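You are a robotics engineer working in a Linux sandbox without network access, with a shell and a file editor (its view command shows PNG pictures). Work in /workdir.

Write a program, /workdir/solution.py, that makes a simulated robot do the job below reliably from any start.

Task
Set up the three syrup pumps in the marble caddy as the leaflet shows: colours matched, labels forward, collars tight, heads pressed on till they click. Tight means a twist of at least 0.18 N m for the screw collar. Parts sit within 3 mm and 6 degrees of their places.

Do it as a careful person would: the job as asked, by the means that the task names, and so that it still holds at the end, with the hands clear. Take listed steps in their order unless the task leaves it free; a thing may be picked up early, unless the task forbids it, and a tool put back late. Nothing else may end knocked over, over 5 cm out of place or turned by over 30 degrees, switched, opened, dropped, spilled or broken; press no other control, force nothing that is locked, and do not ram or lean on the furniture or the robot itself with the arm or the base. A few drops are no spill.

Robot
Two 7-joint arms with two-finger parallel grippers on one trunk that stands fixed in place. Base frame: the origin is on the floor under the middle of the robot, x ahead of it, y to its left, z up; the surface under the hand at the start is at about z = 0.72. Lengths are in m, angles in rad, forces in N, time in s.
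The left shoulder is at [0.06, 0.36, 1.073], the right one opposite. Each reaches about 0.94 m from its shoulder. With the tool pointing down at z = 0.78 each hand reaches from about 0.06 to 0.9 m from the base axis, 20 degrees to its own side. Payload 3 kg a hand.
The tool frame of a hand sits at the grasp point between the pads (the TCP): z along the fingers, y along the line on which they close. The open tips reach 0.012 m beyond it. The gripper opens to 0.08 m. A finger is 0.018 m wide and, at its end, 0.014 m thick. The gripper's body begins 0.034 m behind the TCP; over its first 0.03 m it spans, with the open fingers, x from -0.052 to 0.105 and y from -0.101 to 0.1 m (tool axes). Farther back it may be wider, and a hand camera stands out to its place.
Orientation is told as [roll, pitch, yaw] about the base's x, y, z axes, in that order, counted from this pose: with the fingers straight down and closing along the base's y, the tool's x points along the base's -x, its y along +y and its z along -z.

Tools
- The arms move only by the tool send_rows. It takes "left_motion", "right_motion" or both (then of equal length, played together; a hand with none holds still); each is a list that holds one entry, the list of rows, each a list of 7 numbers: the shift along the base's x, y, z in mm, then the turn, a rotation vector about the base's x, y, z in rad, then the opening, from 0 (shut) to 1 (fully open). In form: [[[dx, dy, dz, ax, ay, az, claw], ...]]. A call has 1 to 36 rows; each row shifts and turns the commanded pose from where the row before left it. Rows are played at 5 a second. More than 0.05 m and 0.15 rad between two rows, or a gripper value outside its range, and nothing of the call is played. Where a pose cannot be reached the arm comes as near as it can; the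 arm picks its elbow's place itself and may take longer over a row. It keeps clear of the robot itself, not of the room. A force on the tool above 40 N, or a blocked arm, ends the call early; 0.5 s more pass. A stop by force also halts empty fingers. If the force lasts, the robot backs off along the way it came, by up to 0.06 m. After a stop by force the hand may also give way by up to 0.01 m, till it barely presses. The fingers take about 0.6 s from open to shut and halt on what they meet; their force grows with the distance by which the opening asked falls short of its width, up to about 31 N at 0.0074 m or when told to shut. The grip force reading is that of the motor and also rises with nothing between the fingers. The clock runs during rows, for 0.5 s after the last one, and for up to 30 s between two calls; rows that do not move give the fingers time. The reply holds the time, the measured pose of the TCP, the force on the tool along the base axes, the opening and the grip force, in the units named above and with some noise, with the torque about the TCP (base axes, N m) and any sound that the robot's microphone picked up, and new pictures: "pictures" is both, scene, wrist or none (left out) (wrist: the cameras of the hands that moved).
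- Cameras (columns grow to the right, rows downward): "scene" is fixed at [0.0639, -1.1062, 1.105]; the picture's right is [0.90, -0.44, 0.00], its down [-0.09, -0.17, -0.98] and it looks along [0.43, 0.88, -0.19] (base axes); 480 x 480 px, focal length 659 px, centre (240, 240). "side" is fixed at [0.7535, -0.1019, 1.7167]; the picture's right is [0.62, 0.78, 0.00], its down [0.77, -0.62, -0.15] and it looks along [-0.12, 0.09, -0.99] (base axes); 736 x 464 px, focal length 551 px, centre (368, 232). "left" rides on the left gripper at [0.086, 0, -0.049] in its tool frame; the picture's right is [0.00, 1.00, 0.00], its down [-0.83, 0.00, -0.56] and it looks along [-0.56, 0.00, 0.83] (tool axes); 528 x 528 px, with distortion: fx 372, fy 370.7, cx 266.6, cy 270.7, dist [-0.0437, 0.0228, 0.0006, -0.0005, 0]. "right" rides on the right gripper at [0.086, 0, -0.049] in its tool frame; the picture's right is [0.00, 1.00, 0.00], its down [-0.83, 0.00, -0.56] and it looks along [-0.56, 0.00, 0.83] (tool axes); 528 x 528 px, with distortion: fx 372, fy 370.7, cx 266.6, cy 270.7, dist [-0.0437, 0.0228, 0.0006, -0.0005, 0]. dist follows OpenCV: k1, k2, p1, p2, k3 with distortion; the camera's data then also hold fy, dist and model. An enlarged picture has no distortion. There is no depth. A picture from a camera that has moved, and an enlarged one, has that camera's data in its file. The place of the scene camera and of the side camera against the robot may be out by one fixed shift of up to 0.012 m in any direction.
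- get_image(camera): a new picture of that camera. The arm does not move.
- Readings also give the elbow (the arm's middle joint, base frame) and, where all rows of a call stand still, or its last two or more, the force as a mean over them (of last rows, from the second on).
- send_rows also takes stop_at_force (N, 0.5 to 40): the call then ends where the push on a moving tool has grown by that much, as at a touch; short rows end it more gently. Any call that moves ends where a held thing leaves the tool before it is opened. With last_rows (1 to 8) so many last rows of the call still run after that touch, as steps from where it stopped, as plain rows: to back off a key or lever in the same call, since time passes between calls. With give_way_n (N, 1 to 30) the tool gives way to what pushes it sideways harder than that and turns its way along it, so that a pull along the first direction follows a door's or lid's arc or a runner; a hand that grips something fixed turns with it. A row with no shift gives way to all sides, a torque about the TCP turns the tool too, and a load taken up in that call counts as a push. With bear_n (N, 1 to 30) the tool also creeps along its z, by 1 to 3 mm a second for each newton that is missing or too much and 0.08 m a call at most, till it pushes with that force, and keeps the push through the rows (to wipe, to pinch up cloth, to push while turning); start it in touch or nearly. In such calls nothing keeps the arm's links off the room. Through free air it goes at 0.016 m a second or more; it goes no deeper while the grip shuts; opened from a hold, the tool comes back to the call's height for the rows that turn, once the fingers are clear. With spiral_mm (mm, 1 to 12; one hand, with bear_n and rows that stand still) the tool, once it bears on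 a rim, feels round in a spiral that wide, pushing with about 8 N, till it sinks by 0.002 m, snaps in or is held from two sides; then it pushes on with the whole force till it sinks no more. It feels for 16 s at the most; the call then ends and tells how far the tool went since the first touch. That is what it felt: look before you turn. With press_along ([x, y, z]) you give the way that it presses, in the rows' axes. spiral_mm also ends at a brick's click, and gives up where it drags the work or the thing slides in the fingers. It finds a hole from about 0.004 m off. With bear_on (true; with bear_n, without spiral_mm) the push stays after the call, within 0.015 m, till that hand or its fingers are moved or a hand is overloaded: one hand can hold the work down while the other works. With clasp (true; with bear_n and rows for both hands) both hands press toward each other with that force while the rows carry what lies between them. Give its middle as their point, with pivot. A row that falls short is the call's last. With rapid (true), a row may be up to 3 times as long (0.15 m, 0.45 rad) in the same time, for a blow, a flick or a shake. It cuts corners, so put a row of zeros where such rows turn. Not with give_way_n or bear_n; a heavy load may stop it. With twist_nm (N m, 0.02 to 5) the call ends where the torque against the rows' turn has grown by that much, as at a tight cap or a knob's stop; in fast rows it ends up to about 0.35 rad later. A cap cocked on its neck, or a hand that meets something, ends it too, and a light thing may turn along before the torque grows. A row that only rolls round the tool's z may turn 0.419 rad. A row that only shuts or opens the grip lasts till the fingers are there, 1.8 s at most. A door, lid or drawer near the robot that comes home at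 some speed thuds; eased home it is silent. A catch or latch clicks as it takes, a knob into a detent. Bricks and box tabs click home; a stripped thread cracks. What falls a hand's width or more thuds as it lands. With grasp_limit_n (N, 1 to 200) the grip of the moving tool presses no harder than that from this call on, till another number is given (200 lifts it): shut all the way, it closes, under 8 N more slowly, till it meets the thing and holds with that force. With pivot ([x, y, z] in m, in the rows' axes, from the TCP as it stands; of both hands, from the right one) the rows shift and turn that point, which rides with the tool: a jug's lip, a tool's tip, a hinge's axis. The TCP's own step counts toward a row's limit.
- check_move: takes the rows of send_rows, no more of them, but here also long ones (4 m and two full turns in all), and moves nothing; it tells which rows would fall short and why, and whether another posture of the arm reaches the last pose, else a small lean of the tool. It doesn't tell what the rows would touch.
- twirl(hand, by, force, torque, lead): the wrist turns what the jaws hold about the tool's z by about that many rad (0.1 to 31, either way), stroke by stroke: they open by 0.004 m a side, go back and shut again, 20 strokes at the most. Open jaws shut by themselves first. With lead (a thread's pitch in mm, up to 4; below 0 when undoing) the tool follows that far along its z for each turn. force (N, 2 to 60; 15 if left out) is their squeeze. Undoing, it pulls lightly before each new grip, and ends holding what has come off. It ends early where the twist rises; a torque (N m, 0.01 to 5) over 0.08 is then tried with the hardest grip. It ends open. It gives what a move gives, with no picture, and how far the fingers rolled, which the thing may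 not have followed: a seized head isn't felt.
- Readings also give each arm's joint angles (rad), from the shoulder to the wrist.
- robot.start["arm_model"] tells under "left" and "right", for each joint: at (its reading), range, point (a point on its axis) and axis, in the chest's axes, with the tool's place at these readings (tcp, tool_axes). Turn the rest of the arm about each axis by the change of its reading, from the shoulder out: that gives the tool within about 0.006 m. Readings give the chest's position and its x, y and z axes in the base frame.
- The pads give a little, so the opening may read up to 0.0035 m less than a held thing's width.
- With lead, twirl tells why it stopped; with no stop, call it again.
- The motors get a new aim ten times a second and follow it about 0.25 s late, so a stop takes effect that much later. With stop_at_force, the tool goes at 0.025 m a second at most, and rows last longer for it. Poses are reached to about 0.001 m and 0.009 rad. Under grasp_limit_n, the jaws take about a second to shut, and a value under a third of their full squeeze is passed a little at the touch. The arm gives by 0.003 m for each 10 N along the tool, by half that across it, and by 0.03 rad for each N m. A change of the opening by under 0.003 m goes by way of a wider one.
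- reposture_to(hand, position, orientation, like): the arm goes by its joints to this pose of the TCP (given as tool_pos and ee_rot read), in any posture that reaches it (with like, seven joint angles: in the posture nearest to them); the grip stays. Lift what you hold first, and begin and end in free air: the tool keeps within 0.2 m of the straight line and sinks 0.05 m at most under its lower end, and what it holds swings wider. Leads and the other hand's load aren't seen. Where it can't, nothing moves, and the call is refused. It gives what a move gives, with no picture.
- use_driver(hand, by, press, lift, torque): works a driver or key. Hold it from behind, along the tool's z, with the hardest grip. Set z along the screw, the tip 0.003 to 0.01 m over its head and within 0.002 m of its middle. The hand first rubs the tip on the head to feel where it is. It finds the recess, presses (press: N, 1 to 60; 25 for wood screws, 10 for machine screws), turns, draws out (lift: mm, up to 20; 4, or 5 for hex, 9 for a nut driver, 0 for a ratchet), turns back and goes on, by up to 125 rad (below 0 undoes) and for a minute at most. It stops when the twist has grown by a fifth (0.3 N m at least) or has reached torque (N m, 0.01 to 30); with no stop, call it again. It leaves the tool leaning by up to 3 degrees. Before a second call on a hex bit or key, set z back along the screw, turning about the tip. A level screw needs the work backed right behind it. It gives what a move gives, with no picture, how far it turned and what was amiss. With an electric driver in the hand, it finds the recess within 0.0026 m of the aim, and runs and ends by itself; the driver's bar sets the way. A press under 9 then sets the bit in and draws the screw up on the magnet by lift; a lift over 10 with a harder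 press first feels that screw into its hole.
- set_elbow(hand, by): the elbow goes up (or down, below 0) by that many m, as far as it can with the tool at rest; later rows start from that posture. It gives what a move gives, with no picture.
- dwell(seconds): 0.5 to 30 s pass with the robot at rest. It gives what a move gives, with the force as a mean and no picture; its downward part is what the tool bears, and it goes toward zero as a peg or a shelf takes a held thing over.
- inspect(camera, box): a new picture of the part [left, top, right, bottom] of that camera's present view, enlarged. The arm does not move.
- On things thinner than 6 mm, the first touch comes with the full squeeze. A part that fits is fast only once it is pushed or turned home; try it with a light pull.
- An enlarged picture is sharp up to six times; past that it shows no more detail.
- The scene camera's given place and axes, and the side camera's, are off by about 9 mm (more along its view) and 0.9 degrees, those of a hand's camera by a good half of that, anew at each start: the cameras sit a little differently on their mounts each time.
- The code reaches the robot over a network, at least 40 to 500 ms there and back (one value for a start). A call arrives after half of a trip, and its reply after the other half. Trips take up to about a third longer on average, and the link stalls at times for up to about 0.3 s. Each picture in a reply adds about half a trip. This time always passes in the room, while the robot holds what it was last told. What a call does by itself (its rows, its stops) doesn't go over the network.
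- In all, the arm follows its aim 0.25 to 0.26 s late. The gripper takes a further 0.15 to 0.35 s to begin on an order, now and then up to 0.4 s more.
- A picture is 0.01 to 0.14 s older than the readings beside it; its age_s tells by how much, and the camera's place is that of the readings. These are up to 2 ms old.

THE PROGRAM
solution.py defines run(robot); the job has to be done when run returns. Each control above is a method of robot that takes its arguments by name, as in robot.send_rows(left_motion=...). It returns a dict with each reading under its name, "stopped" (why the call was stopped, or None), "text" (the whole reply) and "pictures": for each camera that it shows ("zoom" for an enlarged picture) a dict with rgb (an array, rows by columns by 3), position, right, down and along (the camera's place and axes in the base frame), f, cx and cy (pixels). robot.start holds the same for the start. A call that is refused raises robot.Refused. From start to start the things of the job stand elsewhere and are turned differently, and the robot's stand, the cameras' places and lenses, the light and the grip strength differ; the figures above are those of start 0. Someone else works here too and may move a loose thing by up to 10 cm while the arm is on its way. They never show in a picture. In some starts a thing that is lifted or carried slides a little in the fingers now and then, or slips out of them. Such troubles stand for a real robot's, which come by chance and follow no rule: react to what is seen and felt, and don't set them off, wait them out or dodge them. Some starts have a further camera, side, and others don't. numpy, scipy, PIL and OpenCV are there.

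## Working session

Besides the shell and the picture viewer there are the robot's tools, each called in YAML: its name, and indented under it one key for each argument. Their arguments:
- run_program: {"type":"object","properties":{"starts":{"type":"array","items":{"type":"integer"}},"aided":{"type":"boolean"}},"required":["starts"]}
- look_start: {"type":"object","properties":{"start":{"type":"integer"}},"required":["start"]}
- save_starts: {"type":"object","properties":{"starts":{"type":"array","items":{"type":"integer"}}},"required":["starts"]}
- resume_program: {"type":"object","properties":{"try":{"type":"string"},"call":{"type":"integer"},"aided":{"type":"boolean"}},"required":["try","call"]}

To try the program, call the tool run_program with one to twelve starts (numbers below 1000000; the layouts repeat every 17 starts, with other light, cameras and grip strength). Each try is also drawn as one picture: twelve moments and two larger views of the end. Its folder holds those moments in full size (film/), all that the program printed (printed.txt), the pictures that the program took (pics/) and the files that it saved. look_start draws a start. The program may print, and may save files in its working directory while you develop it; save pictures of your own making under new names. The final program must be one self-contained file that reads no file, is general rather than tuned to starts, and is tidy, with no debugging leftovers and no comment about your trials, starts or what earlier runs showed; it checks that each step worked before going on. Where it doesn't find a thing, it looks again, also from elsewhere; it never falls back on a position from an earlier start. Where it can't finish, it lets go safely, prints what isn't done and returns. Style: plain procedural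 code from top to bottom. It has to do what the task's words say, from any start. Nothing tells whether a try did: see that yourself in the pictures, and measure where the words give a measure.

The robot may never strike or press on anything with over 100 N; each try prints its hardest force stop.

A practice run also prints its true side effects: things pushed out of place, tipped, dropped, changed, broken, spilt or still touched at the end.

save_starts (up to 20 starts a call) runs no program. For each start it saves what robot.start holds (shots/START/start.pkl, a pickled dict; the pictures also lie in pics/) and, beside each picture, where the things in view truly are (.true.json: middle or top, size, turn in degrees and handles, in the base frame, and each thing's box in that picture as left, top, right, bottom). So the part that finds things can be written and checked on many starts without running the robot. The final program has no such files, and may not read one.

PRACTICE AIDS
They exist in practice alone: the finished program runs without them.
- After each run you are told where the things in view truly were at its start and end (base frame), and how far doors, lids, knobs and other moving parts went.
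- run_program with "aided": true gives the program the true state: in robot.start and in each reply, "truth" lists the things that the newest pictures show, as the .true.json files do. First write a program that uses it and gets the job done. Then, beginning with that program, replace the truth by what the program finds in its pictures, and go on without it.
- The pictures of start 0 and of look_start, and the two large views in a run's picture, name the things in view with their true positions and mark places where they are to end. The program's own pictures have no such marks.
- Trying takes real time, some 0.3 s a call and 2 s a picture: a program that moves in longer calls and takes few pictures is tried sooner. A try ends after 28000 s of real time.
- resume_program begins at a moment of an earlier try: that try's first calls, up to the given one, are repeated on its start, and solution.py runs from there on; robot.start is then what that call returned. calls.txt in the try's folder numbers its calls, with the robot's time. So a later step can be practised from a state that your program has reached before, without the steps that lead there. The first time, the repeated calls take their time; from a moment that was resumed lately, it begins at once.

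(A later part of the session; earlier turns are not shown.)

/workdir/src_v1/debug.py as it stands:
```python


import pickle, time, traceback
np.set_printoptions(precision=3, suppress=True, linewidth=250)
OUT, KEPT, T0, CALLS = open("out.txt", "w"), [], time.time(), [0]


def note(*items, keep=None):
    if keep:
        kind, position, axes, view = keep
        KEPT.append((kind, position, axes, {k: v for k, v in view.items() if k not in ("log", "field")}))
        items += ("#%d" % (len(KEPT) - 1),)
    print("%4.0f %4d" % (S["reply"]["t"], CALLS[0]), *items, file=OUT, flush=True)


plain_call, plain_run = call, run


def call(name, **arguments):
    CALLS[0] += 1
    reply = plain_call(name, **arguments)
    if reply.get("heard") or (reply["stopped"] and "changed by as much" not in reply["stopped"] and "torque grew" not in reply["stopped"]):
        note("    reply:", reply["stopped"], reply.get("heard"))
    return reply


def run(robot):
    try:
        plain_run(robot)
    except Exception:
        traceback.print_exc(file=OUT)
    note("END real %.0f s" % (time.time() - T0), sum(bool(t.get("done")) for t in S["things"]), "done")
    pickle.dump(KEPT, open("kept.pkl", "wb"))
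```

```bash
cd /workdir && cat src/f_job.py
```

```text
ROUNDS = 6
FULL_GRIP = 200
PITCH_OF_THREAD = 0.003
TWIST = 0.25
SLEEVES = ("ring", "collar", "head")
DOWNWARD = [0, 0, -1]


def shut_on(hand, thing, grip, force=FULL_GRIP):
    width = set_jaws(hand, 0, grasp_limit_n=force)
    note("  shut", width, S["reply"][hand + "_grasp_force"])
    if not -0.0045 < width - GRIPS[grip][0] < 0.003:
        set_jaws(hand, GRIPS[grip][0] + JAW_ROOM)
        raise Trouble("the fingers didn't close on " + name(thing))


def note_hold(hand, position, axes):
    """Keeps how the held part sits: its foot from the grasp point, the pitch at which it is upright, and its turn."""
    point, angles = tool(hand)
    local = matrix(angles).T @ axes
    pitch = -math.atan2(local[0, 2], local[2, 2])
    S["hold"].update(offset=matrix(angles).T @ (position - point), pitch=pitch, turn=heading(matrix([0, pitch, 0]) @ local))


def carry(hand):
    """Brings the held part's pose up to date from the hand's."""
    (point, angles), hold = tool(hand), S["hold"]
    S["held"].update(p=point + matrix(angles) @ hold["offset"], R=matrix(angles) @ matrix([0, -hold["pitch"], 0]) @ spin(hold["turn"]))
    return S["held"]["p"]


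def holding(hand, foot, yaw):
    """The hand's pose that has the held part upright with its foot at a point."""
    angles = np.array([0, S["hold"]["pitch"], unwind(hand, foot, yaw)])
    return foot - matrix(angles) @ S["hold"]["offset"], angles


def check_hold(hand, view):
    """Makes sure that the part is still in the fingers and sees whether it has slid down in them; gives how well it shows."""
    thing = S["held"]
    if view["width"] < GRIPS[S["hold"]["grip"]][0] - 0.006:
        raise Trouble(name(thing) + " has slipped out of the fingers")
    model, foot = LIFTED_PUMP if thing["kind"] == "pump" else MODELS[thing["kind"]], carry(hand)
    slides, across = np.arange(-0.008, SLIDE, 0.0005), view["tool"][1][:, 1]
    scores = np.array([max(match(model, foot - UP * slide + across * side, thing["R"], [view]) for side in (-0.0004, 0, 0.0004))
                       for slide in slides])
    firm = scores[abs(slides) < 0.0011].max()
    note("  hold %.1f %.2f %.2f" % (slides[scores.argmax()] * 1000, scores.max(), firm), view["width"], keep=(thing["kind"], foot - UP * slides[scores.argmax()], thing["R"], view))
    if scores.max() > max(1.2 * firm, PRESENT):
        note("  SLID")
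        S["hold"]["offset"] -= matrix(tool(hand)[1]).T @ UP * slides[scores.argmax()]
        carry(hand)
    return scores.max()


def hover(hand, foot, yaw, go):
    """Brings the held part to a point, makes sure that it sits in the fingers as it should and gives the view."""
    options = {"stop_at_force": 5} if go is move else {}
    view = make_view(hand, go(hand, *holding(hand, foot, yaw), rest=3, pictures="wrist", **options))
    if check_hold(hand, view) < 0.35:
        raise Trouble(name(S["held"]) + " has shifted in the fingers")
    return view


def take(thing, plan):
    """Looks at a part from close by and takes it; False if it stands so differently that the plan no longer fits."""
    hand, grip, kind = plan["hand"], plan["grip"], thing["kind"]
    angles = np.array([0, plan["pitch"], unwind(hand, thing["p"], plan["pick_yaw"])])
    height, was, was_heading = grip_height(grip, plan["pitch"]), thing["p"], heading(thing["R"])
    S["claw"][hand] = (GRIPS[grip][0] + JAW_ROOM) / 0.08
    views = [make_view(hand, travel(hand, grip_spot(thing, grip) + UP * (height + 0.085), angles, rest=3, pictures="wrist"))]
    confirm(thing, views, 0.004)
    if np.linalg.norm(thing["p"] - was) > 0.004 or abs(wrap(heading(thing["R"]) - was_heading)) > 0.06:
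        return False
    above = UP * (HEIGHT[kind] + 0.017 + 0.009 * abs(angles[1]))
    views.append(make_view(hand, move(hand, grip_spot(thing, grip) + above, angles, rest=3, stop_at_force=4, pictures="wrist")))
    confirm(thing, views, 0.0015)
    point = grip_spot(thing, grip) + UP * height
    if lower(hand, point + UP * 0.002, angles, 3, 0.008):
        raise Trouble("the fingers met something beside " + name(thing))
    settle(hand, point, angles, 0.0006)
    note("  down", (tool(hand)[0] - point) * 1000, S["reply"][hand + "_force"])
    shut_on(hand, thing, grip, 10 if grip == "spout" else FULL_GRIP)
    point, angles = tool(hand)
    across = matrix(angles)[:, 1]
    centred = thing["p"] - across * (across @ (grip_spot(thing, grip) + UP * height - point))
    S.update(held=thing, hold={"grip": grip, "origin": (thing["p"], angles[2])})
    note_hold(hand, centred, thing["R"])
    S["hold"]["offset"][1] = (thing["p"] - grip_spot(thing, grip)) @ across
    rise(hand, 0.11 if kind == "pump" else 0.02, rest=1, stop_at_force=10)
    carry(hand)
    return True


def let_go(hand):
    """Opens the fingers, draws them off upward and gives a view of the part that is left."""
    thing = S["held"]
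    if thing:
        carry(hand)
        thing["R"] = spin(heading(thing["R"]))
    set_jaws(hand, S["reply"][hand + "_gripper_width"] + JAW_ROOM)
    S["held"] = None
    return [make_view(hand, rise(hand, 0.055, rest=3, stop_at_force=6, pictures="wrist"))]


def set_down(hand, foot, yaw):
    thing = S["held"]
    travel(hand, *holding(hand, foot + UP * (0.105 if thing["kind"] == "pump" else 0.02), yaw))
    check_hold(hand, look(hand))
    lower(hand, *holding(hand, foot - UP * 0.006, yaw), 3.5, 0.008)
    note("  set down", (carry(hand) - foot) * 1000)
    views = let_go(hand)
    thing["p"][2] = foot[2]
    confirm(thing, views, 0.004)


def aim(hand, pocket, yaw):
    """Holds the part over its place and measures that from two heights; gives the yaw at which the part faces forward."""
    thing, views = S["held"], []
    kind = thing["kind"]
    for gap, go in ((0.04, travel), (0.011, move)):
        yaw = heading(S["caddy"]["R"]) - S["hold"]["turn"] if kind in FACING else yaw
        views.append(masked(hover(hand, over(kind, pocket, ENTRY[kind] + gap), yaw, go), [thing]))
        confirm(support(kind, pocket), views, 0.002)
    return heading(S["caddy"]["R"]) - S["hold"]["turn"] if kind in FACING else yaw


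def descend(hand, pocket, yaw, shift):
    """Lowers the held part along the axis of its place, slowly where the fit gets narrow, till it meets something."""
    kind = S["held"]["kind"]
    for height, step in ((NARROW[kind] + 0.004, 0.018), (REST[kind] - 0.006, 0.003)):
        position, angles = holding(hand, over(kind, pocket, height) + shift, yaw)
        settle(hand, np.r_[position[:2], tool(hand)[0][2]], angles, 0.0004)
        if lower(hand, position, angles, 3.5, step):
            return


def is_seated(hand):
    note("  left %.1f" % ((carry(hand)[2] - S["table"] - REST[S["held"]["kind"]]) * 1000))
    return carry(hand)[2] < S["table"] + REST[S["held"]["kind"]] + 0.0025


def feel_edge(hand):
    """Presses the held part on what it has met; gives the way from its axis to the spot where it touches."""
    readings = [send(hand, STILL * 3, bear_n=7, press_along=DOWNWARD, bear_on=True)] + [call("dwell", seconds=0.5) for _ in range(3)]
    force, torque = (np.mean([reading[hand + key] for reading in readings], 0) for key in ("_force", "_ft_torque"))
    torque -= np.cross(carry(hand) - tool(hand)[0], force)
    way = np.cross(UP, torque)
    note("  edge", way / 7 * 1000, force)
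    return way / (np.linalg.norm(way) + 1e-6)


def insert(hand, pocket, yaw):
    """Lowers the held part into its place; where it lands on an edge it steps off that edge, or backs out and looks again."""
    thing = S["held"]
    kind = thing["kind"]
    for _ in range(3):
        yaw, shift = aim(hand, pocket, yaw), np.zeros(3)
        for _ in range(7):
            descend(hand, pocket, yaw, shift)
            note("  insert", shift[:2] * 1000, (carry(hand) - over(kind, pocket, 0))[:2] * 1000)
            if is_seated(hand):
                return
            check_hold(hand, look(hand))
            if is_seated(hand):
                return
            shift += feel_edge(hand) * (0.0007 if kind in SLEEVES else -0.001)
            if is_seated(hand):
                return
            point, angles = tool(hand)
            settle(hand, point + UP * 0.002, angles, 0.0007)
            note("  lifted", (tool(hand)[0] - point) * 1000, S["reply"][hand + "_force"])
        rise(hand, S["table"] + ENTRY[kind] + 0.02 - carry(hand)[2], rest=1, stop_at_force=15)
    raise Trouble(name(thing) + " doesn't go into its place")


def press(hand):
    """Presses the gripped head down; tells whether it clicked."""
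    for force in (17, 23, 30):
        if not S["clicks"]:
            send(hand, STILL * 8, bear_n=force, press_along=DOWNWARD)
            note("  press", force, S["clicks"], "z %.1f" % ((tool(hand)[0][2] - S["table"]) * 1000), S["reply"][hand + "_force"])
    send(hand, STILL * 4, bear_n=2, press_along=DOWNWARD)
    return S["clicks"] > 0


def swivel(hand, angle, step, lead=0.0, **options):
    """Turns the hand about the upright through its grasp point, rising by the lead for each turn."""
    count = math.ceil(abs(angle) / step)
    return send(hand, [[0, 0, 1000 * lead * angle / (2 * np.pi) / count, 0, 0, angle / count]] * count, **options)


def reach_round(hand, thing, angles):
    """Brings the open fingers down round a fitted part."""
    kind = thing["kind"]
    S["claw"][hand] = (GRIPS[kind][0] + JAW_ROOM) / 0.08
    point = thing["p"] + UP * grip_height(kind, angles[1])
    confirm(thing, [make_view(hand, travel(hand, point + UP * 0.06, angles, rest=3, pictures="wrist"))], 0.002)
    point = thing["p"] + UP * grip_height(kind, angles[1])
    if lower(hand, point, angles, 4, 0.015):
        raise Trouble("the fingers met something beside " + name(thing))
    settle(hand, point, angles, 0.0008)


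def tighten(collar):
    """Screws a collar down stroke by stroke, till a slow stroke with a fresh grip meets the twist asked."""
    hand, pitch, first, last = best_stroke(collar)
    note(" tighten", hand, pitch, first, last)
    reach_round(hand, collar, np.array([0, pitch, first]))
    turned, tight = 0.0, 0
    while tight < 2:
        if turned > 24:
            raise Trouble(name(collar) + " doesn't get tight")
        shut_on(hand, collar, "collar")
        yaw = tool(hand)[1][2]
        if tight:
            stop = swivel(hand, max(last - yaw, -0.8), 0.03, twist_nm=TWIST)["stopped"]
        else:
            stop = swivel(hand, last - yaw, 0.12, PITCH_OF_THREAD, twist_nm=TWIST)["stopped"]
        point, angles = tool(hand)
        turned += yaw - angles[2]
        note("  stroke %.2f" % turned, stop, (point - collar["p"]) * 1000, S["reply"][hand + "_force"], S["reply"][hand + "_ft_torque"])
        if stop and "torque" not in stop:
            raise Trouble("the hand met something while turning " + name(collar))
        tight = tight + 1 if stop else 0
        collar["p"] = np.r_[(collar["p"] + point)[:2] / 2, max(collar["p"][2] - PITCH_OF_THREAD * (yaw - angles[2]) / (2 * np.pi),
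                                                                S["table"] + DONE["collar"])]
        if tight < 2:
            set_jaws(hand, GRIPS["collar"][0] + 0.012)
            swivel(hand, first - angles[2], 0.14)
            settle(hand, collar["p"] + UP * grip_height("collar", pitch), np.array([0, pitch, first]), 0.0008)
    see_seated(collar, let_go(hand))


def see_seated(thing, views):
    """Makes sure by its height that a collar or a head is right down."""
    kind = thing["kind"]
    thing["p"][2] = S["table"] + DONE[kind]
    position, _, score = refit(thing, views, 0.001, 0.003)
    note("  seated", "%.2f" % score, (position - thing["p"]) * 1000)
    if score < PRESENT or position[2] > thing["p"][2] + 0.003:
        thing["p"][2] = S["table"] + REST[kind]
        raise Trouble(name(thing) + " isn't right down")
    confirm(thing, views, 0.0015)
    thing["done"] = True


def press_again(head):
    costs = pick_costs(head, "head", outside(head["pocket"]))
    h, i, j = np.unravel_index(costs.argmin(), costs.shape)
    hand = HANDS[h]
    reach_round(hand, head, np.array([0, PITCHES[i], unwind(hand, head["p"], YAWS[j])]))
    shut_on(hand, head, "head")
    S["clicks"] = 0
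    press(hand)
    see_seated(head, let_go(hand))


def fit_part(hand, pocket, yaw):
    thing = S["held"]
    kind = thing["kind"]
    S["clicks"] = 0
    insert(hand, pocket, yaw)
    clicked = kind == "head" and press(hand)
    thing.update(pocket=pocket, done=kind not in ("collar", "head"))
    views = let_go(hand)
    thing["p"][2] = S["table"] + REST[kind]
    if clicked:
        see_seated(thing, views)
    else:
        confirm(thing, views, 0.002)
    note("  placed", (thing["p"] - over(kind, pocket, 0))[:2] * 1000, "%.1f" % np.degrees(wrap(heading(thing["R"]) - heading(S["caddy"]["R"]))), thing["done"])


def transfer(thing, plan):
    note("transfer", name(thing), thing["p"], {key: np.round(value, 2).tolist() if isinstance(value, (float, np.ndarray)) else value for key, value in plan.items()})
    if plan["cost"] == np.inf:
        raise Trouble("there is no room to take " + name(thing))
    if take(thing, plan):
        if "spot" in plan:
            thing["moves"] += 1
            set_down(plan["hand"], plan["spot"], plan["place_yaw"])
        else:
            fit_part(plan["hand"], plan["pocket"], plan["place_yaw"])


def do_job():
    take_stock()
    for _ in range(15):
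        thing = next_to_clear()
        if not thing:
            break
        transfer(thing, aside_plan(thing, seat_costs(thing, 1)))
    for kind in STEPS:
        for _ in range(20):
            for thing in filter(None, [placed(kind, pocket) for pocket in range(3)]):
                if not thing["done"]:
                    (tighten if kind == "collar" else press_again)(thing)
            if not loose(kind):
                break
            transfer(*next_transfer(kind))


def recover():
    """Puts back what is held, lets go and lifts the hand clear."""
    hand, thing = S["hand"], S["held"]
    if not hand:
        return
    if thing and look(hand)["width"] > GRIPS[S["hold"]["grip"]][0] - 0.006:
        carry(hand)
        set_down(hand, *S["hold"]["origin"])
    S["held"] = None
    if S["claw"][hand] == 0:
        set_jaws(hand, S["reply"][hand + "_gripper_width"] + JAW_ROOM)
    rise(hand, max(S["table"] + 0.25 - tool(hand)[0][2], 0.01))


def attempt(*steps):
    """Runs the steps in turn; tells whether they all went through."""
    try:
        for step in steps:
            step()
    except (Trouble, S["robot"].Refused) as trouble:
        print(trouble)
        note("TROUBLE", trouble)
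        return False
    return True


def run(robot):
    S.update(robot=robot, reply=robot.start, clicks=0, claw=dict.fromkeys(HANDS, 1.0), hand="left", held=None, hold=None,
             mount=dict.fromkeys(HANDS, np.zeros(6)), table=0.72, things=[], caddy=None, colours=None,
             clutter=np.zeros((0, 3)), extent=None)
    for _ in range(ROUNDS):
        if attempt(do_job):
            break
        attempt(recover) or attempt(recover)
    attempt(park)
    for kind, pocket in itertools.product(STEPS, range(3)):
        if not (placed(kind, pocket) or {}).get("done"):
            print("not done: the %s in pocket %d" % (kind, pocket + 1))
```

```bash
cd /workdir && cat src/b_vision.py src/c_models.py
```

```text
def edge_field(image):
    """Edge direction as (cos 2a, sin 2a), scaled by the edge's strength against its surroundings."""
    gx, gy = cv2.Scharr(image, cv2.CV_32F, 1, 0) / 32, cv2.Scharr(image, cv2.CV_32F, 0, 1) / 32
    mean = np.full((1, 3), 1 / 3, np.float32)
    xx, yy, xy = (cv2.transform(product, mean) for product in (gx * gx, gy * gy, gx * gy))
    scale = np.sqrt((xx + yy + 1e-7) * (cv2.GaussianBlur(xx + yy, (0, 0), 3) + 0.015 ** 2))
    return np.dstack([(xx - yy) / scale, 2 * xy / scale])


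def project(view, points):
    local = (points - view["p"]) @ view["R"]
    depth = np.maximum(local[..., 2], 1e-3)
    x, y = np.clip(local[..., 0] / depth, -3, 3), np.clip(local[..., 1] / depth, -3, 3)
    k1, k2, p1, p2, k3 = view["D"].tolist()
    r2 = x * x + y * y
    gain = 1 + r2 * (k1 + r2 * (k2 + r2 * k3))
    (fx, _, cx), (_, fy, cy), _ = view["K"].tolist()
    return np.stack([fx * (x * gain + 2 * p1 * x * y + p2 * (r2 + 2 * x * x)) + cx,
                     fy * (y * gain + p1 * (r2 + 2 * y * y) + 2 * p2 * x * y) + cy], -1)


def sample(image, pixels):
    return cv2.remap(image, np.asarray(pixels, np.float32), None, cv2.INTER_LINEAR)


def place_camera(view):
    fix = S["mount"][view["hand"]]
    view["R"] = view["R0"] @ Rotation.from_rotvec(fix[3:]).as_matrix()
    view["p"] = view["p0"] + view["R0"] @ fix[:3]


def mask_fingers(view, margin):
    mask = np.zeros(view["rgb"].shape[:2], np.uint8)
    mask[3:-3, 3:-3] = 1
    position, axes = view["tool"]
    for side in (-1, 1):
        corners = [[x * (half + margin), side * (view["width"] / 2 + y), z]
                   for z, half, thick in ((0.012 + margin, 0.009, 0.015), (-0.008, 0.0105, 0.02), (-0.034, 0.0115, 0.03))
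                   for x in (-1, 1) for y in (-margin, thick + margin)]
        outline = project(view, position + np.array(corners) @ axes.T)
        cv2.fillConvexPoly(mask, cv2.convexHull(outline.astype(np.int32)), 0)
    view["mask"] = mask


def make_view(hand, reply):
    picture = reply["pictures"][hand]
    axes = np.column_stack([picture["right"], picture["down"], picture["along"]])
    point, tool_axes = np.array(reply[hand + "_tool_pos"], float), matrix(reply[hand + "_ee_rot"]) @ TOOL_DOWN
    view = {"hand": hand, "rgb": picture["rgb"], "D": np.array(picture.get("dist", np.zeros(5)), float),
            "K": np.array([[picture["f"], 0, picture["cx"]], [0, picture.get("fy", picture["f"]), picture["cy"]], [0, 0, 1]]),
            "R0": Rotation.from_matrix(axes).as_matrix(), "p0": point + tool_axes @ CAMERA_PLACE,
            "tool": (point, tool_axes), "width": reply[hand + "_gripper_width"]}
    view["log"] = cv2.GaussianBlur(np.log(view["rgb"].astype(np.float32) + 10), (0, 0), 0.7)
    view["field"] = edge_field(view["log"])
    place_camera(view)
    mask_fingers(view, 0.001)
    return view


def look(hand):
    return make_view(hand, send(hand, STILL * 2, pictures="wrist"))


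def levelled_grey(view, blur, gain):
    grey = view["log"].mean(2)
    return np.clip(128 + gain * (grey - cv2.GaussianBlur(grey, (0, 0), blur)), 0, 255).astype(np.uint8)


def ray_gaps(views, first, second, rays_first, rays_second):
    axes, places = np.array([view["R"] for view in views]), np.array([view["p"] for view in views])
    a, b = np.einsum("nij,nj->ni", axes[first], rays_first), np.einsum("nij,nj->ni", axes[second], rays_second)
    base, normal = places[second] - places[first], np.cross(a, b)
    size = (normal * normal).sum(1) + 1e-12
    along_a, along_b = (np.cross(base, b) * normal).sum(1) / size, (np.cross(base, a) * normal).sum(1) / size
    gap = (base * normal).sum(1) / np.sqrt(size) / np.hypot(along_a, along_b) * views[0]["K"][0, 0]
    in_range = (np.minimum(along_a, along_b) > 0.1) & (np.maximum(along_a, along_b) < 1.5)
    return gap, in_range, places[first] + a * along_a[:, None]


def calibrate(views):
    """Finds how the two hand cameras really sit, so that rays to the same spots meet, and the table's height."""
    features, matches = [], []
    finder = cv2.SIFT_create(1500, contrastThreshold=0.015, enable_precise_upscale=True)
    for view in views:
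        mask_fingers(view, 0.012)
        keys, looks = finder.detectAndCompute(levelled_grey(view, 25, 120), view["mask"])
        small = np.array([key.size < 12 for key in keys])
        flat = cv2.undistortPoints(np.array([key.pt for key in keys])[small, None], view["K"], view["D"])[:, 0]
        rays = np.c_[flat, np.ones(len(flat))]
        features.append((rays / np.linalg.norm(rays, axis=1)[:, None], np.sqrt(looks / looks.sum(1)[:, None])[small]))
    for i, (rays, looks) in enumerate(features):
        for j, (other_rays, other_looks) in enumerate(features[:i]):
            if np.linalg.norm(views[i]["p"] - views[j]["p"]) > 0.05:
                likeness = looks @ other_looks.T
                best, top = likeness.argmax(1), np.partition(likeness, -2, axis=1)[:, -2:]
                good = (1 - top[:, 1] < 0.64 * (1 - top[:, 0])) & (likeness.argmax(0)[best] == np.arange(len(best)))
                matches.append(np.c_[np.tile([i, j], (good.sum(), 1)), rays[good], other_rays[best[good]]])
    matches = np.vstack(matches)

    def gaps(fix, chosen):
        S["mount"] = {"right": fix[:6], "left": fix[6:]}
        for view in views:
            place_camera(view)
        return ray_gaps(views, chosen[:, 0].astype(int), chosen[:, 1].astype(int), chosen[:, 2:5], chosen[:, 5:])

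    fix, usual = np.zeros(12), np.tile([0.02] * 3 + [0.04] * 3, 2)
    for gate, softness in ((15, 3), (4, 1), (1.5, 0.3)):
        gap, in_range, _ = gaps(fix, matches)
        kept = matches[in_range & (abs(gap) < gate)]
        fix = least_squares(lambda trial: np.r_[gaps(trial, kept)[0], trial / usual], fix,
                            loss="cauchy", f_scale=softness, x_scale=0.01).x
    gap, _, points = gaps(fix, kept)
    if len(kept) < 300 or np.median(abs(gap)) > 0.5:
        raise Trouble("the hand cameras' pictures don't agree")
    heights = np.arange(S["table"] - 0.06, S["table"] + 0.06, 0.0005)
    areas = [len(np.unique(np.rint(points[abs(points[:, 2] - z) < 0.001, :2] / 0.03), axis=0)) for z in heights]
    S["table"] = heights[np.convolve(areas, [1, 2, 3, 2, 1], "same").argmax()]
    for view in views:
        mask_fingers(view, 0.001)


def depth_map(first, second):
    """Depths from two neighbouring views, for an ideal camera at the first one's place."""
    right = second["p"] - first["p"]
    base = np.linalg.norm(right)
    down = np.cross(first["R"][:, 2], right / base)
    down /= np.linalg.norm(down)
    axes = np.column_stack([right / base, down, np.cross(right / base, down)])
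    rays = np.dstack(np.meshgrid(np.arange(-264, 264) / 372, np.arange(-264, 264) / 372) + (np.ones((528, 528)),)) @ axes.T
    images, masks = [], []
    for view in (first, second):
        pixels = project(view, view["p"] + rays)
        masks.append(cv2.erode(sample(view["mask"], pixels), np.ones((15, 15), np.uint8)))
        images.append(np.pad(sample(levelled_grey(view, 12, 200), pixels), ((0, 0), (96, 0)), constant_values=128))
    matcher = cv2.StereoSGBM_create(0, 96, 5, 200, 1600, 1, 31, 12, 60, 1, cv2.STEREO_SGBM_MODE_SGBM_3WAY)
    shift = matcher.compute(*images)[:, 96:] / 16
    partner = np.dstack(np.meshgrid(np.arange(528.0), np.arange(528.0)))
    partner[..., 0] -= shift
    detail = cv2.blur(abs(cv2.Sobel(images[0][:, 96:], cv2.CV_32F, 1, 0)), (3, 3))
    good = (shift > 8) & (masks[0] > 0) & (sample(masks[1], partner) > 0) & (detail > 12)
    return first["p"], axes, rays, np.where(good, 372 * base / np.maximum(shift, 1), np.nan)


def raised_points(views, table):
    """Points above the table that several pairs of views agree on."""
    maps, found = [depth_map(*pair) for pair in zip(views[::2], views[1::2])], []
    for origin, _, rays, depth in maps:
        points = (origin + rays * depth[..., None])[::2, ::2].reshape(-1, 3)
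        points = points[(points[:, 2] > table + 0.012) & (points[:, 2] < table + 0.33) & (points[:, 0] > 0.2)]
        agree, through = np.zeros(len(points)), np.zeros(len(points))
        for other_origin, axes, _, other_depth in maps:
            local = (points - other_origin) @ axes
            pixels = np.clip(np.rint(local[:, :2] / np.maximum(local[:, 2:], 0.01) * 372 + 264), 0, 527).astype(int)
            beyond = other_depth[pixels[:, 1], pixels[:, 0]] - local[:, 2]
            agree += abs(beyond) < 0.006
            through += beyond > 0.02
        found.append(points[(agree >= 2) & (agree > through)])
    found = np.vstack(found)
    cells, counts = np.unique(np.rint(found / 0.006), axis=0, return_counts=True)
    return cells[counts >= 3] * 0.006


# A model is a table of edge points in mm, about the middle of the thing's foot, with its front toward -y:
# point, direction, the normals of the two faces that meet there, and the radius if it is a rod's outline.
def circle(z, radius, seen="always"):
    angle = np.linspace(0, 2 * np.pi, int(16 + 2 * radius), endpoint=False)
    out = np.c_[np.cos(angle), np.sin(angle), 0 * angle]
    normal = out * {"always": 0, "outside": 1, "inside": -1}[seen]
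    return np.c_[out * radius + UP * z, np.cross(UP, out), normal, normal, 0 * angle]


def line(start, end, faces=((0, 0, 0), (0, 0, 0)), radius=0.0, spacing=3.5):
    start, end = np.array(start, float), np.array(end, float)
    length = np.linalg.norm(end - start)
    count = max(2, round(length / spacing))
    share = (np.arange(count)[:, None] + 0.5) / count
    return np.c_[start + share * (end - start), np.tile(np.r_[(end - start) / length, faces[0], faces[1], radius], (count, 1))]


def rod(start, end, radius, faces=((0, 0, 0), (0, 0, 0)), spacing=2):
    return np.vstack([line(start, end, faces, side * radius, spacing) for side in (-1, 1)])


def frame(x, y, z, half_x, half_y, seen="always", corner=0):
    edges = []
    for nx, ny in ((1, 0), (0, 1), (-1, 0), (0, -1)):
        middle = np.array([x + nx * half_x, y + ny * half_y, z])
        half = np.array([-ny * (half_x - corner), nx * (half_y - corner), 0])
        normal = np.array([nx, ny, 0]) * (seen == "outside")
        edges.append(line(middle - half, middle + half, (normal, normal)))
    return np.vstack(edges)


def rounded_box(half, low, high, radius):
    edges, inner = [], half - radius
    for nx, ny in ((1, 0), (0, 1), (-1, 0), (0, -1)):
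        face, turned = np.array([nx, ny, 0]), np.array([-ny, nx, 0])
        one, other = inner * (face + turned), inner * (face - turned)
        edges.append(rod(one + UP * (low + radius), one + UP * (high - radius), radius, (face, turned), 3.5))
        for z, lid in ((low + radius, -UP), (high - radius, UP)):
            edges.append(rod(one + UP * z, other + UP * z, radius, (face, lid), 3.5))
    return np.vstack(edges)


POCKETS = (-85, 0, 85)
MODELS = {
    "caddy": np.vstack([frame(0, 0, 34, 130, 42), frame(0, 0, 0, 130, 42, "outside")]
                       + [frame(x, 0, 34, 24.1, 24.1) for x in POCKETS] + [frame(x, -33, 34, 24.7, 4.5) for x in POCKETS]),
    "bottle": np.vstack([circle(128, 12.4), circle(100, 12.6), rod((0, 0, 102), (0, 0, 126), 12.7),
                         frame(0, 0, 84, 20.75, 20.75, corner=3), rounded_box(23, 0, 100, 5)]),
    "ring": np.vstack([circle(9, 18.7), circle(9, 14.2), circle(0.3, 19, "outside"), circle(0.1, 14, "inside")]),
    "pump": np.vstack([circle(146, 4), circle(132, 7), circle(114, 12.25), rod((0, 0, 133), (0, 0, 146), 4),
                       rod((0, 0, 116), (0, 0, 132), 7), circle(112, 12.25, "outside")]),
    "collar": np.vstack([circle(19, 17), circle(18.9, 7.6), circle(1, 16.9, "outside"), rod((0, 0, 2), (0, 0, 16), 17.5)]),
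    "head": np.vstack([circle(24, 11), circle(22.3, 12.9), circle(0, 10.5, "outside"), rod((0, -14, 19.4), (0, -32, 19.4), 2.9)]),
}
MOUTH = np.vstack([circle(128, 12.2), circle(128, 10.2), rod((0, 0, 112), (0, 0, 126), 12.7)])
NEAR_PUMP = np.vstack([circle(146, 3.4), circle(132, 6.4), circle(114, 11.65), circle(132, 4, "outside"), circle(114, 7, "outside"),
                       rod((0, 0, 133), (0, 0, 145), 4), rod((0, 0, 116), (0, 0, 131), 7)])
LIFTED_PUMP = np.vstack([circle(114, 11.8, "outside"), rod((0, 0, 116), (0, 0, 131), 7), rod((0, 0, 82), (0, 0, 104), 7.5, spacing=3),
                         circle(79.6, 7.6, "outside"), rod((0, 0, 2), (0, 0, 66), 2.6, spacing=4), circle(0.6, 2.5, "outside")])
# The room that each thing takes: outlines at their heights, solid from there down to the height given.
SOLIDS = {
    "caddy": [(frame(0, 0, 34, 131, 43), 0)],
    "bottle": [(frame(0, 0, 100, 23, 23), 0), (circle(128, 12.7), 100)],
    "ring": [(circle(9, 19), 0)],
    "pump": [(circle(112, 3), 0), (circle(114, 12.3), 100), (circle(132, 7.5), 78), (circle(146, 4), 132)],
    "collar": [(circle(19, 17.5), 0)],
    "head": [(circle(24, 13), 0), (frame(0, -24, 23, 3, 15), 13)],
}


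def model_of(thing, views):
    """The model that suits: only the mouth of a bottle in the caddy, and a pump with its chamfers from near by."""
    if thing["kind"] == "bottle" and thing["pocket"] is not None:
        return MOUTH
    return NEAR_PUMP if thing["kind"] == "pump" and len(views) < 4 else MODELS[thing["kind"]]


def solids(thing):
    return [thing["p"] + np.vstack([top[:, :3], top[:, :3] * [1, 1, 0] + UP * low]) @ thing["R"].T / 1000
            for top, low in SOLIDS[thing["kind"]]]


def heading(axes):
    return math.atan2(axes[1, 0] - axes[0, 1], axes[0, 0] + axes[1, 1])


def spin(yaw):
    return matrix([0, 0, yaw])


def edge_pixels(model, position, axes, view):
    """The model's edge points that a view can show: in space, in the picture, and their normals in the picture."""
    points, along = position + model[:, :3] @ axes.T / 1000, model[:, 3:6] @ axes.T
    sight = view["p"] - points
    sight /= np.linalg.norm(sight, axis=1)[:, None]
    across = np.cross(along, sight)
    length = np.linalg.norm(across, axis=1)
    outward = across / (length[:, None] + 1e-9) * np.sign(model[:, 12:])
    points = points + outward * abs(model[:, 12:]) / 1000
    one, other = model[:, 6:9] @ axes.T, model[:, 9:12] @ axes.T
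    facing = np.where(model[:, 12] == 0, np.maximum((one * sight).sum(1), (other * sight).sum(1)) > 0.15,
                      np.minimum((one * outward).sum(1), (other * outward).sum(1)) > -0.05)
    pixels = project(view, points)
    shown = (facing | ~model[:, 6:12].any(1)) & (length > 0.3) & (sample(view["mask"], pixels[None])[0] > 0)
    points, pixels = points[shown], pixels[shown]
    step = project(view, points + along[shown] * 1e-4) - pixels
    return points, pixels, np.c_[-step[:, 1], step[:, 0]] / np.linalg.norm(step, axis=1)[:, None]


def edge_profiles(view, pixels, normals, offsets):
    field = sample(view["field"], pixels[:, None] + normals[:, None] * offsets[:, None])
    return (field[..., 0] * (normals[:, :1] ** 2 - normals[:, 1:] ** 2) + field[..., 1] * 2 * normals[:, :1] * normals[:, 1:])


def match(model, position, axes, views):
    """How well the model's edges lie on edges of the views: near 0 for chance, about 1 for a clear thing."""
    total, count = 0.0, 0
    for view in views:
        _, pixels, normals = edge_pixels(model, position, axes, view)
        if len(pixels):
            total += edge_profiles(view, pixels, normals, np.array([-0.7, 0, 0.7])).max(1).sum()
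            count += len(pixels)
    return total / (count + 0.1 * len(model))


def fit(model, position, axes, views, spread, centre=None, basis=np.eye(3)):
    """Shifts and turns the model onto the views' edges; spread: how far off it may be along and about the basis."""
    spread, rounds = np.array(spread, float), 4
    random, offsets = np.random.default_rng(0), np.arange(-40, 40.1, 0.5)
    pivot = np.zeros(3) if centre is None else axes.T @ (centre - position)
    moved = np.zeros(6)
    for stage in range(rounds):
        centre, slopes, profiles = position + axes @ pivot, [], []
        for view in views:
            points, pixels, normals = edge_pixels(model, position, axes, view)
            if len(points):
                pull = np.column_stack([((project(view, points + e * 1e-5) - pixels) * normals).sum(1) / 1e-5 for e in np.eye(3)])
                slopes.append(np.c_[pull @ basis, np.cross(points - centre, pull) @ basis] * spread)
                profiles.append(edge_profiles(view, pixels, normals, offsets))
        if not slopes:
            break
        slopes, profiles = np.vstack(slopes).astype(np.float32), np.vstack(profiles).astype(np.float32)
        starts = np.arange(len(slopes)) * len(offsets) + len(offsets) // 2
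        mean, shape = np.zeros(6), np.eye(6) * 0.4 ** stage
        for _ in range(7):
            trials = mean + random.standard_normal((60 + 25 * np.count_nonzero(spread) ** 2, 6)) @ shape
            blur = np.clip(0.5 * np.median(np.linalg.norm(slopes @ shape.T, axis=1)), 0.8, 6)
            smooth = cv2.GaussianBlur(profiles, (0, 1), blur).ravel()
            shifts = np.clip(np.rint(2 * (trials.astype(np.float32) @ slopes.T)), -80, 80).astype(np.int32)
            scores = smooth[starts + shifts].mean(1) - 0.004 * ((trials + moved) ** 2 * (spread > 0)).sum(1)
            best = trials[np.argsort(scores)[-len(trials) // 10:]]
            shape = np.linalg.cholesky(0.8 * np.cov(best.T) + 0.2 * shape.T @ shape).T
            mean = best.mean(0)
        moved += mean
        axes = Rotation.from_rotvec(basis @ (mean * spread)[3:]).as_matrix() @ axes
        position = centre + basis @ (mean * spread)[:3] - axes @ pivot
    return position, axes, match(model, position, axes, views)


def plane_field(views, z, xs, ys):
    """The edges that all views agree on at one height, as seen from above."""
    grid = np.stack(np.meshgrid(xs[::4], ys[::4]) + (np.full((len(ys) // 4, len(xs) // 4), z),), -1)
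    grid[..., :2] += 1.5 * (xs[1] - xs[0])
    total, count = 0, 0
    for view in views:
        pixels = cv2.resize(project(view, grid).astype(np.float32), (len(xs), len(ys)))
        shown = cv2.erode(sample(view["mask"], pixels), np.ones((5, 5), np.uint8))
        total = total + edge_field(sample(view["log"], pixels)) * shown[..., None]
        count = count + shown.astype(np.float32)
    return total / (count[..., None] + 0.1 * len(views))


def candidates(kind, views, z, box, number):
    """The likeliest places and turns of an upright thing with its foot at height z within the box."""
    model, step = MODELS[kind], 0.002 if kind == "caddy" else 0.001
    level = model[(model[:, 5] == 0) & ~model[:, 6:12].any(1)].copy()
    level[:, :3] += np.cross(level[:, 3:6], UP) * level[:, 12:]
    half = int(np.linalg.norm(level[:, :2], axis=1).max() / 1000 / step) + 3
    xs, ys = (low + step * (np.arange(int((high - low) / step + 2 * half) // 4 * 4) - half) for low, high in (box[:2], box[2:]))
    size = (fft.next_fast_len(len(ys)), fft.next_fast_len(len(xs)))
    spectra = {height: fft.fft2(cv2.GaussianBlur(plane_field(views, z + height / 1000, xs, ys), (0, 0), 0.9)
                                .view(np.complex64)[..., 0], size) for height in set(level[:, 2])}
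    yaws = np.radians({"caddy": np.arange(0, 360, 2), "bottle": np.arange(0, 90, 6), "head": np.arange(0, 360, 8)}.get(kind, [0]))
    best, best_yaw = np.full((len(ys), len(xs)), -9.0), np.zeros((len(ys), len(xs)))
    for yaw in yaws:
        product = 0
        for height, spectrum in spectra.items():
            edges, kernel = level[level[:, 2] == height], np.zeros(size, np.complex64)
            columns, rows = np.rint((edges[:, :3] @ spin(yaw).T)[:, :2] / 1000 / step).astype(int).T
            np.add.at(kernel, (-rows, -columns), -np.exp(-2j * (np.arctan2(edges[:, 4], edges[:, 3]) + yaw)) / len(level))
            product = product + spectrum * fft.fft2(kernel)
        score = fft.ifft2(product).real[:len(ys), :len(xs)]
        best_yaw[score > best] = yaw
        best = np.maximum(best, score)
    best, found = np.ascontiguousarray(best[half:-half, half:-half]), []
    for _ in range(number):
        row, column = np.unravel_index(best.argmax(), best.shape)
        found.append((np.array([xs[column + half], ys[row + half], z]), spin(best_yaw[row + half, column + half]), best.max()))
        cv2.circle(best, (int(column), int(row)), 12, -9, -1)
    return found


def tints(points, normal, position, axes, views):
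    """The log colour of a patch of the thing in each view, or nan where the view doesn't show it."""
    points, result = position + np.asarray(points) @ axes.T / 1000, np.full((len(views), 3), np.nan)
    for row, view in zip(result, views):
        pixels, sight = project(view, points)[None], view["p"] - points.mean(0)
        if sample(view["mask"], pixels).all() and sight @ axes @ normal > 0.25 * np.linalg.norm(sight):
            row[:] = np.median(sample(view["log"], pixels)[0], 0)
    return result


def patch(xs, ys, zs):
    return np.stack(np.meshgrid(xs, ys, zs), -1).reshape(-1, 3)


def masked(view, things):
    """The view without the parts of it that these things cover."""
    mask = view["mask"].copy()
    for thing in things:
        for points in solids(thing):
            if ((points - view["p"]) @ view["R"][:, 2]).min() > 0.01:
                cv2.fillConvexPoly(mask, cv2.convexHull(project(view, points).astype(np.int32)), 0)
    return dict(view, mask=mask)
```

```bash
cd /workdir && cat src/e_stock.py src/debug.py; cat mkexp.py; ls runs | tail -20; nproc; free -g
```

```text
AREA = (0.28, 1.0, -0.55, 0.5)
RACK_FLOOR = 0.008
FOUND = {"caddy": 0.6, "bottle": 0.6, "pump": 0.65, "collar": 0.92, "ring": 0.68, "head": 0.62}
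PRESENT = 0.45


def survey():
    views = []
    for hand in HANDS:
        S["claw"][hand] = 1.0
        for (x, y, z, pitch, yaw), shift in itertools.product(STATIONS, (-0.015, 0.015)):
            angles = np.array([0, pitch, -SIDE[hand] * yaw])
            position = np.array([x, y * SIDE[hand], z]) + matrix(angles)[:, 1] * shift
            go = move if S["hand"] == hand else travel
            views.append(make_view(hand, go(hand, position, angles, rest=3, pictures="wrist")))
    return views


def clear_views(thing, views):
    """The views without what stands between the camera and this thing."""
    def hides(other, view):
        if other["kind"] == "caddy" or (other["pocket"] is not None and other["pocket"] == thing["pocket"]):
            return False
        nearer = np.linalg.norm((other["p"] - view["p"])[:2]) < np.linalg.norm((thing["p"] - view["p"])[:2])
        return nearer or thing["kind"] == "caddy"
    return [masked(view, [other for other in others(thing) if hides(other, view)]) for view in views]


def refit(thing, views, reach, lift=0.0):
    """Fits an upright thing anew, within about this reach sideways and this lift; gives its pose and score."""
    model, views = model_of(thing, views), clear_views(thing, views)
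    turn = 0 if model is MOUTH else {"caddy": 6, "bottle": 20, "head": 35}.get(thing["kind"], 0) * reach
    fits = [fit(model, thing["p"], spin(heading(thing["R"])), views, [reach * share, reach * share, lift, 0, 0, turn]) for share in (0.4, 1)]
    return max(fits, key=lambda found: found[2])


def confirm(thing, views, reach):
    """Brings a thing's pose up to date from close views."""
    position, axes, score = refit(thing, views, reach)
    last = match(model_of(thing, views), position, axes, clear_views(thing, views[-1:]))
    note("  confirm", name(thing), "%.2f %.2f" % (score, last), position, "shift", (position - thing["p"]) * 1000, "%.1f" % np.degrees(wrap(heading(axes) - heading(thing["R"]))), keep=(thing["kind"], position, axes, views[-1]))
    if min(score, last) < PRESENT:
        raise Trouble(name(thing) + " isn't where it was")
    thing.update(p=position, R=axes)


def find(kind, number, views):
    """Adds the likeliest things of a kind that stand where nothing known does."""
    def vacant(position):
        return height_map(S["things"], clutter=False)[cells(position)] == 0

    z, fits = S["table"] + (RACK_FLOOR if kind == "pump" else 0), []
    for position, axes, _ in candidates(kind, views, z, AREA, 3 if kind == "caddy" else 10):
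        if vacant(position):
            thing = {"kind": kind, "p": position, "R": axes, "pocket": None, "colour": None, "moves": 0}
            position, axes, score = refit(thing, views, 0.003, 0.001)
            fits.append((score, dict(thing, p=np.r_[position[:2], z], R=axes)))
    note("  find", kind, np.array(sorted((score for score, _ in fits), reverse=True)))
    for score, thing in sorted(fits, key=lambda pair: -pair[0]):
        if score > FOUND[kind] and len(loose(kind)) < number and vacant(thing["p"]):
            S["things"].append(thing)
    if len(loose(kind)) < number:
        raise Trouble("a %s is not to be seen" % kind)


def middle_of(values, otherwise):
    values = values[np.isfinite(values)]
    return np.median(values) if len(values) else otherwise


def shade(inside, around):
    """How light and warm a colour is against its surroundings, and how far its hue is from yellow toward red."""
    if np.isnan(inside).all():
        raise Trouble("a colour is not to be seen")
    red, green, blue = inside.T
    return (middle_of(red - blue, 0) + 2 * middle_of(red - around[:, 0], 0),
            math.atan2(middle_of(red - green, 0), middle_of(green - blue, 0)))


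def ring_shade(ring, views):
    views = clear_views(ring, views)
    return shade(*(tints(circle(z, radius)[:, :3], UP, ring["p"], ring["R"], views) for z, radius in ((9, 16.5), (0, 30))))


def sort_colours(shades, colours):
    """Shares out the colours: chocolate is the darkest, and of the others vanilla is the yellower."""
    left, result = list(range(len(shades))), [1] * len(shades)
    note("  shades", np.array(shades).ravel())
    for colour, measure in ((0, 0), (2, 1)):
        if colour in colours:
            chosen = min(left, key=lambda i: shades[i][measure])
            result[chosen] = colour
            left.remove(chosen)
    return result


def pocket_colours(views):
    caddy = S["caddy"]
    views, strip = clear_views(caddy, views), np.linspace(-18, 18, 7)
    return sort_colours([shade(*(tints(patch(x + strip, [y], [34]), UP, caddy["p"], caddy["R"], views) for y in (-33, 33)))
                         for x in POCKETS], range(3))


def view_from(point, outward):
    """Takes a picture of a point from above and from the given side."""
    position = np.r_[(point + 0.05 * outward)[:2], S["table"] + 0.22]
    pitches, yaws = (grid.ravel() for grid in np.meshgrid(PITCHES, YAWS))
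    axes = Rotation.from_euler("xyz", np.c_[0 * yaws, pitches, yaws]).as_matrix() @ TOOL_DOWN
    sight = position + axes @ CAMERA_PLACE - point
    sight /= np.linalg.norm(sight, axis=1)[:, None]
    awkward = (pitches / 0.4) ** 2 - 12 * sight @ outward + 30 * (1 + (sight * (axes @ CAMERA_AXIS)).sum(1))
    maps = obstacles(others())
    costs = np.array([pose_costs(hand, position + 0 * sight, pitches, yaws, 0.08, maps) + awkward + (hand != S["hand"]) for hand in HANDS])
    h, best = np.unravel_index(costs.argmin(), costs.shape)
    if costs.min() == np.inf:
        return []
    hand = HANDS[h]
    return [make_view(hand, travel(hand, position, [0, pitches[best], unwind(hand, position, yaws[best])], rest=3, pictures="wrist"))]


def label_tints(bottle, face, views):
    """The colours of a face where a label has its lower white, its upper white and its coloured band."""
    return [tints(patch(np.linspace(-15, 15, 7), [-23.2], heights), [0, -1, 0], bottle["p"], bottle["R"] @ spin(face * np.pi / 2), views)
            for heights in ([44, 47, 53], [64, 65, 66], [71, 72, 73])]


def label_signs(bottle, views):
    """For each face, from the front on, the step in blue from white to band; nan where it isn't seen."""
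    faces = [label_tints(bottle, face, views) for face in range(4)]
    return np.array([middle_of((white - band - 0.4 * np.maximum(low - white, 0))[:, 2], np.nan) for low, white, band in faces])


def read_label(bottle, views):
    """Makes the face with the label the bottle's front, looking at doubtful faces from close by; gives the band's shade."""
    views = clear_views(bottle, views)
    signs = np.nan_to_num(label_signs(bottle, views), nan=0.1)
    for face in np.argsort(-signs):
        note("  label", signs)
        second, best = np.sort(signs)[-2:]
        if best > 0.27 and best - second > 0.2:
            break
        outward = -(bottle["R"] @ spin(face * np.pi / 2))[:, 1]
        close = clear_views(bottle, view_from(bottle["p"] + UP * 0.065 + outward * 0.023, outward))
        new_signs = label_signs(bottle, close)
        signs, views = np.where(np.isfinite(new_signs), new_signs, signs), views + close
    bottle["R"] = bottle["R"] @ spin(signs.argmax() * np.pi / 2)
    low, _, band = label_tints(bottle, 0, views)
    red, green, blue = (band - low).T
    return middle_of(red, -0.35), math.atan2(middle_of(red - green, 0.1), middle_of(green - blue, 0.3))


def check_stacks(stacked, old_caddy, views):
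    """Takes the parts already fitted along with the caddy, and forgets those that are no longer on their stack."""
    turn = S["caddy"]["R"] @ old_caddy["R"].T
    shifted = np.linalg.norm(S["caddy"]["p"] - old_caddy["p"]) + 0.1 * abs(heading(turn)) > 0.003
    for thing in stacked:
        if shifted:
            thing.update(p=S["caddy"]["p"] + turn @ (thing["p"] - old_caddy["p"]), R=turn @ thing["R"])
    S["things"] += stacked
    for pocket in range(3):
        for thing in filter(None, [placed(kind, pocket) for kind in STEPS[::-1]]):
            score = refit(thing, views, 0.002, 0.002)[2]
            note("  stack", name(thing), "%.2f" % score)
            if score > PRESENT:
                break
            S["things"] = others(thing)


def find_parts(views):
    stacked, old_caddy = [thing for thing in S["things"] if thing["pocket"] is not None], S["caddy"]
    S["things"] = []
    find("caddy", 1, views[::2])
    S["caddy"] = S["things"][0]
    if S["extent"] is None:
        S["table"] = refit(S["caddy"], views, 0.001, 0.002)[0][2]
        S["caddy"]["p"][2] = S["table"]
        S["colours"] = pocket_colours(views)
    check_stacks(stacked, old_caddy or S["caddy"], views[::2])
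    for kind in ("bottle", "pump", "collar", "ring", "head"):
        if empty_pockets(kind):
            find(kind, len(empty_pockets(kind)), views[::2])


def take_stock():
    """Looks the table over from many sides and finds the caddy, every part and whatever else stands about."""
    views = survey()
    if S["extent"] is None:
        calibrate(views)
    known = {"things": S["things"], "caddy": S["caddy"]}
    try:
        find_parts(views)
    except Trouble:
        S.update(known)
        raise
    points, top = raised_points(views, S["table"]), height_map(S["things"], clutter=False)
    fringe = np.where(widened(top, 0.03)[cells(points)] > 0, S["table"] + 0.025, 0)
    S["clutter"] = points[points[:, 2] > np.maximum(widened(top, 0.016)[cells(points)] + 0.012, fringe)]
    if S["extent"] is None:
        places = np.array([thing["p"][:2] for thing in S["things"]])
        S["extent"] = places.min(0), places.max(0)
    for kind, measure in (("ring", ring_shade), ("bottle", read_label)):
        shades = [measure(thing, views) for thing in loose(kind)]
        for thing, colour in zip(loose(kind), sort_colours(shades, [S["colours"][pocket] for pocket in empty_pockets(kind)])):
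            thing["colour"] = colour
    note("stock", "table %.4f" % S["table"], S["colours"], *("\n   %s %s %.0f" % (name(thing), thing["p"] * 1000, np.degrees(heading(thing["R"]))) for thing in S["things"]))


import base64, pickle, time, traceback, zlib
np.set_printoptions(precision=3, suppress=True, linewidth=250)
LIMIT = 7000
RESUME = None
OUT, KEPT, T0, CALLS, SNAPS = open("out.txt", "w"), [], time.time(), [0], {}


def note(*items, keep=None):
    if keep:
        kind, position, axes, view = keep
        KEPT.append((kind, position, axes, {k: v for k, v in view.items() if k not in ("log", "field")}))
        items += ("#%d" % (len(KEPT) - 1),)
    print("%4.0f %4d" % (S["reply"]["t"], CALLS[0]), *items, file=OUT, flush=True)


def snapshot():
    SNAPS[CALLS[0]] = zlib.compress(pickle.dumps({k: v for k, v in S.items() if k not in ("robot", "reply")}))


plain_call, plain_run, plain_transfer, plain_tighten, plain_stock, plain_recover = call, run, transfer, tighten, take_stock, recover


def call(name, **arguments):
    CALLS[0] += 1
    if time.time() - T0 > LIMIT:
        raise SystemError("out of practice time")
    reply = plain_call(name, **arguments)
    if reply.get("heard") or (reply["stopped"] and "changed by as much" not in reply["stopped"] and "torque grew" not in reply["stopped"]):
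        note("    reply:", reply["stopped"], reply.get("heard"))
    return reply


def transfer(*a):
    snapshot()
    plain_transfer(*a)


def tighten(*a):
    snapshot()
    plain_tighten(*a)


def take_stock():
    if RESUME and CALLS[0] == 0:
        S.update(pickle.loads(zlib.decompress(base64.b64decode(RESUME))))
    else:
        snapshot()
        plain_stock()


def recover():
    snapshot()
    if S["hand"]:
        view = look(S["hand"])
        note("  scene", view["width"], tool(S["hand"]), keep=("caddy", np.zeros(3), np.eye(3), view))
    plain_recover()


def run(robot):
    try:
        plain_run(robot)
    except Exception:
        traceback.print_exc(file=OUT)
    note("END real %.0f s cpu %.0f" % (time.time() - T0, time.process_time()), sum(bool(t.get("done")) for t in S["things"]), "done")
    pickle.dump(KEPT, open("kept.pkl", "wb"))
    pickle.dump(SNAPS, open("snaps.pkl", "wb"))
import glob, sys
text = "".join(open(f).read() for f in sorted(glob.glob('/workdir/src/[a-z]_*.py')))
text += '''
def note(*a, keep=None): print(*a)
np.set_printoptions(precision=2, suppress=True, linewidth=250)
def run(robot):
    S.update(robot=robot, reply=robot.start, clicks=0, claw=dict.fromkeys(HANDS, 0.0), hand="left", held=None, hold=None,
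             mount=dict.fromkeys(HANDS, np.zeros(6)), table=0.72, things=[], caddy=None, colours=None,
             clutter=np.zeros((0, 3)), extent=None)
    hand = min(HANDS, key=lambda h: robot.start[h + "_tool_pos"][2])
    p0, a0 = tool(hand)
    def show(tag):
        p, a = tool(hand); r = S["reply"]
        print(tag, "t %.1f" % r["t"], (p - p0) * 1000, np.degrees(a - a0), r[hand + "_force"], r[hand + "_ft_torque"], r["stopped"], r.get("heard"))
    show("start")
''' + open(sys.argv[1]).read()
open('/workdir/solution.py', 'w').write(text)
019_start40
019_start41
019_start42
019_start43
019_start44
019_start45
019_start46
019_start47
020_start37
021_start37
022_start0
023_start0
024_start48
024_start49
024_start50
024_start52
024_start59
024_start61
024_start62
025_start61
2
               total        used        free      shared  buff/cache   available
Mem:               3           0           3           0           0           3
Swap:              0           0           0
```

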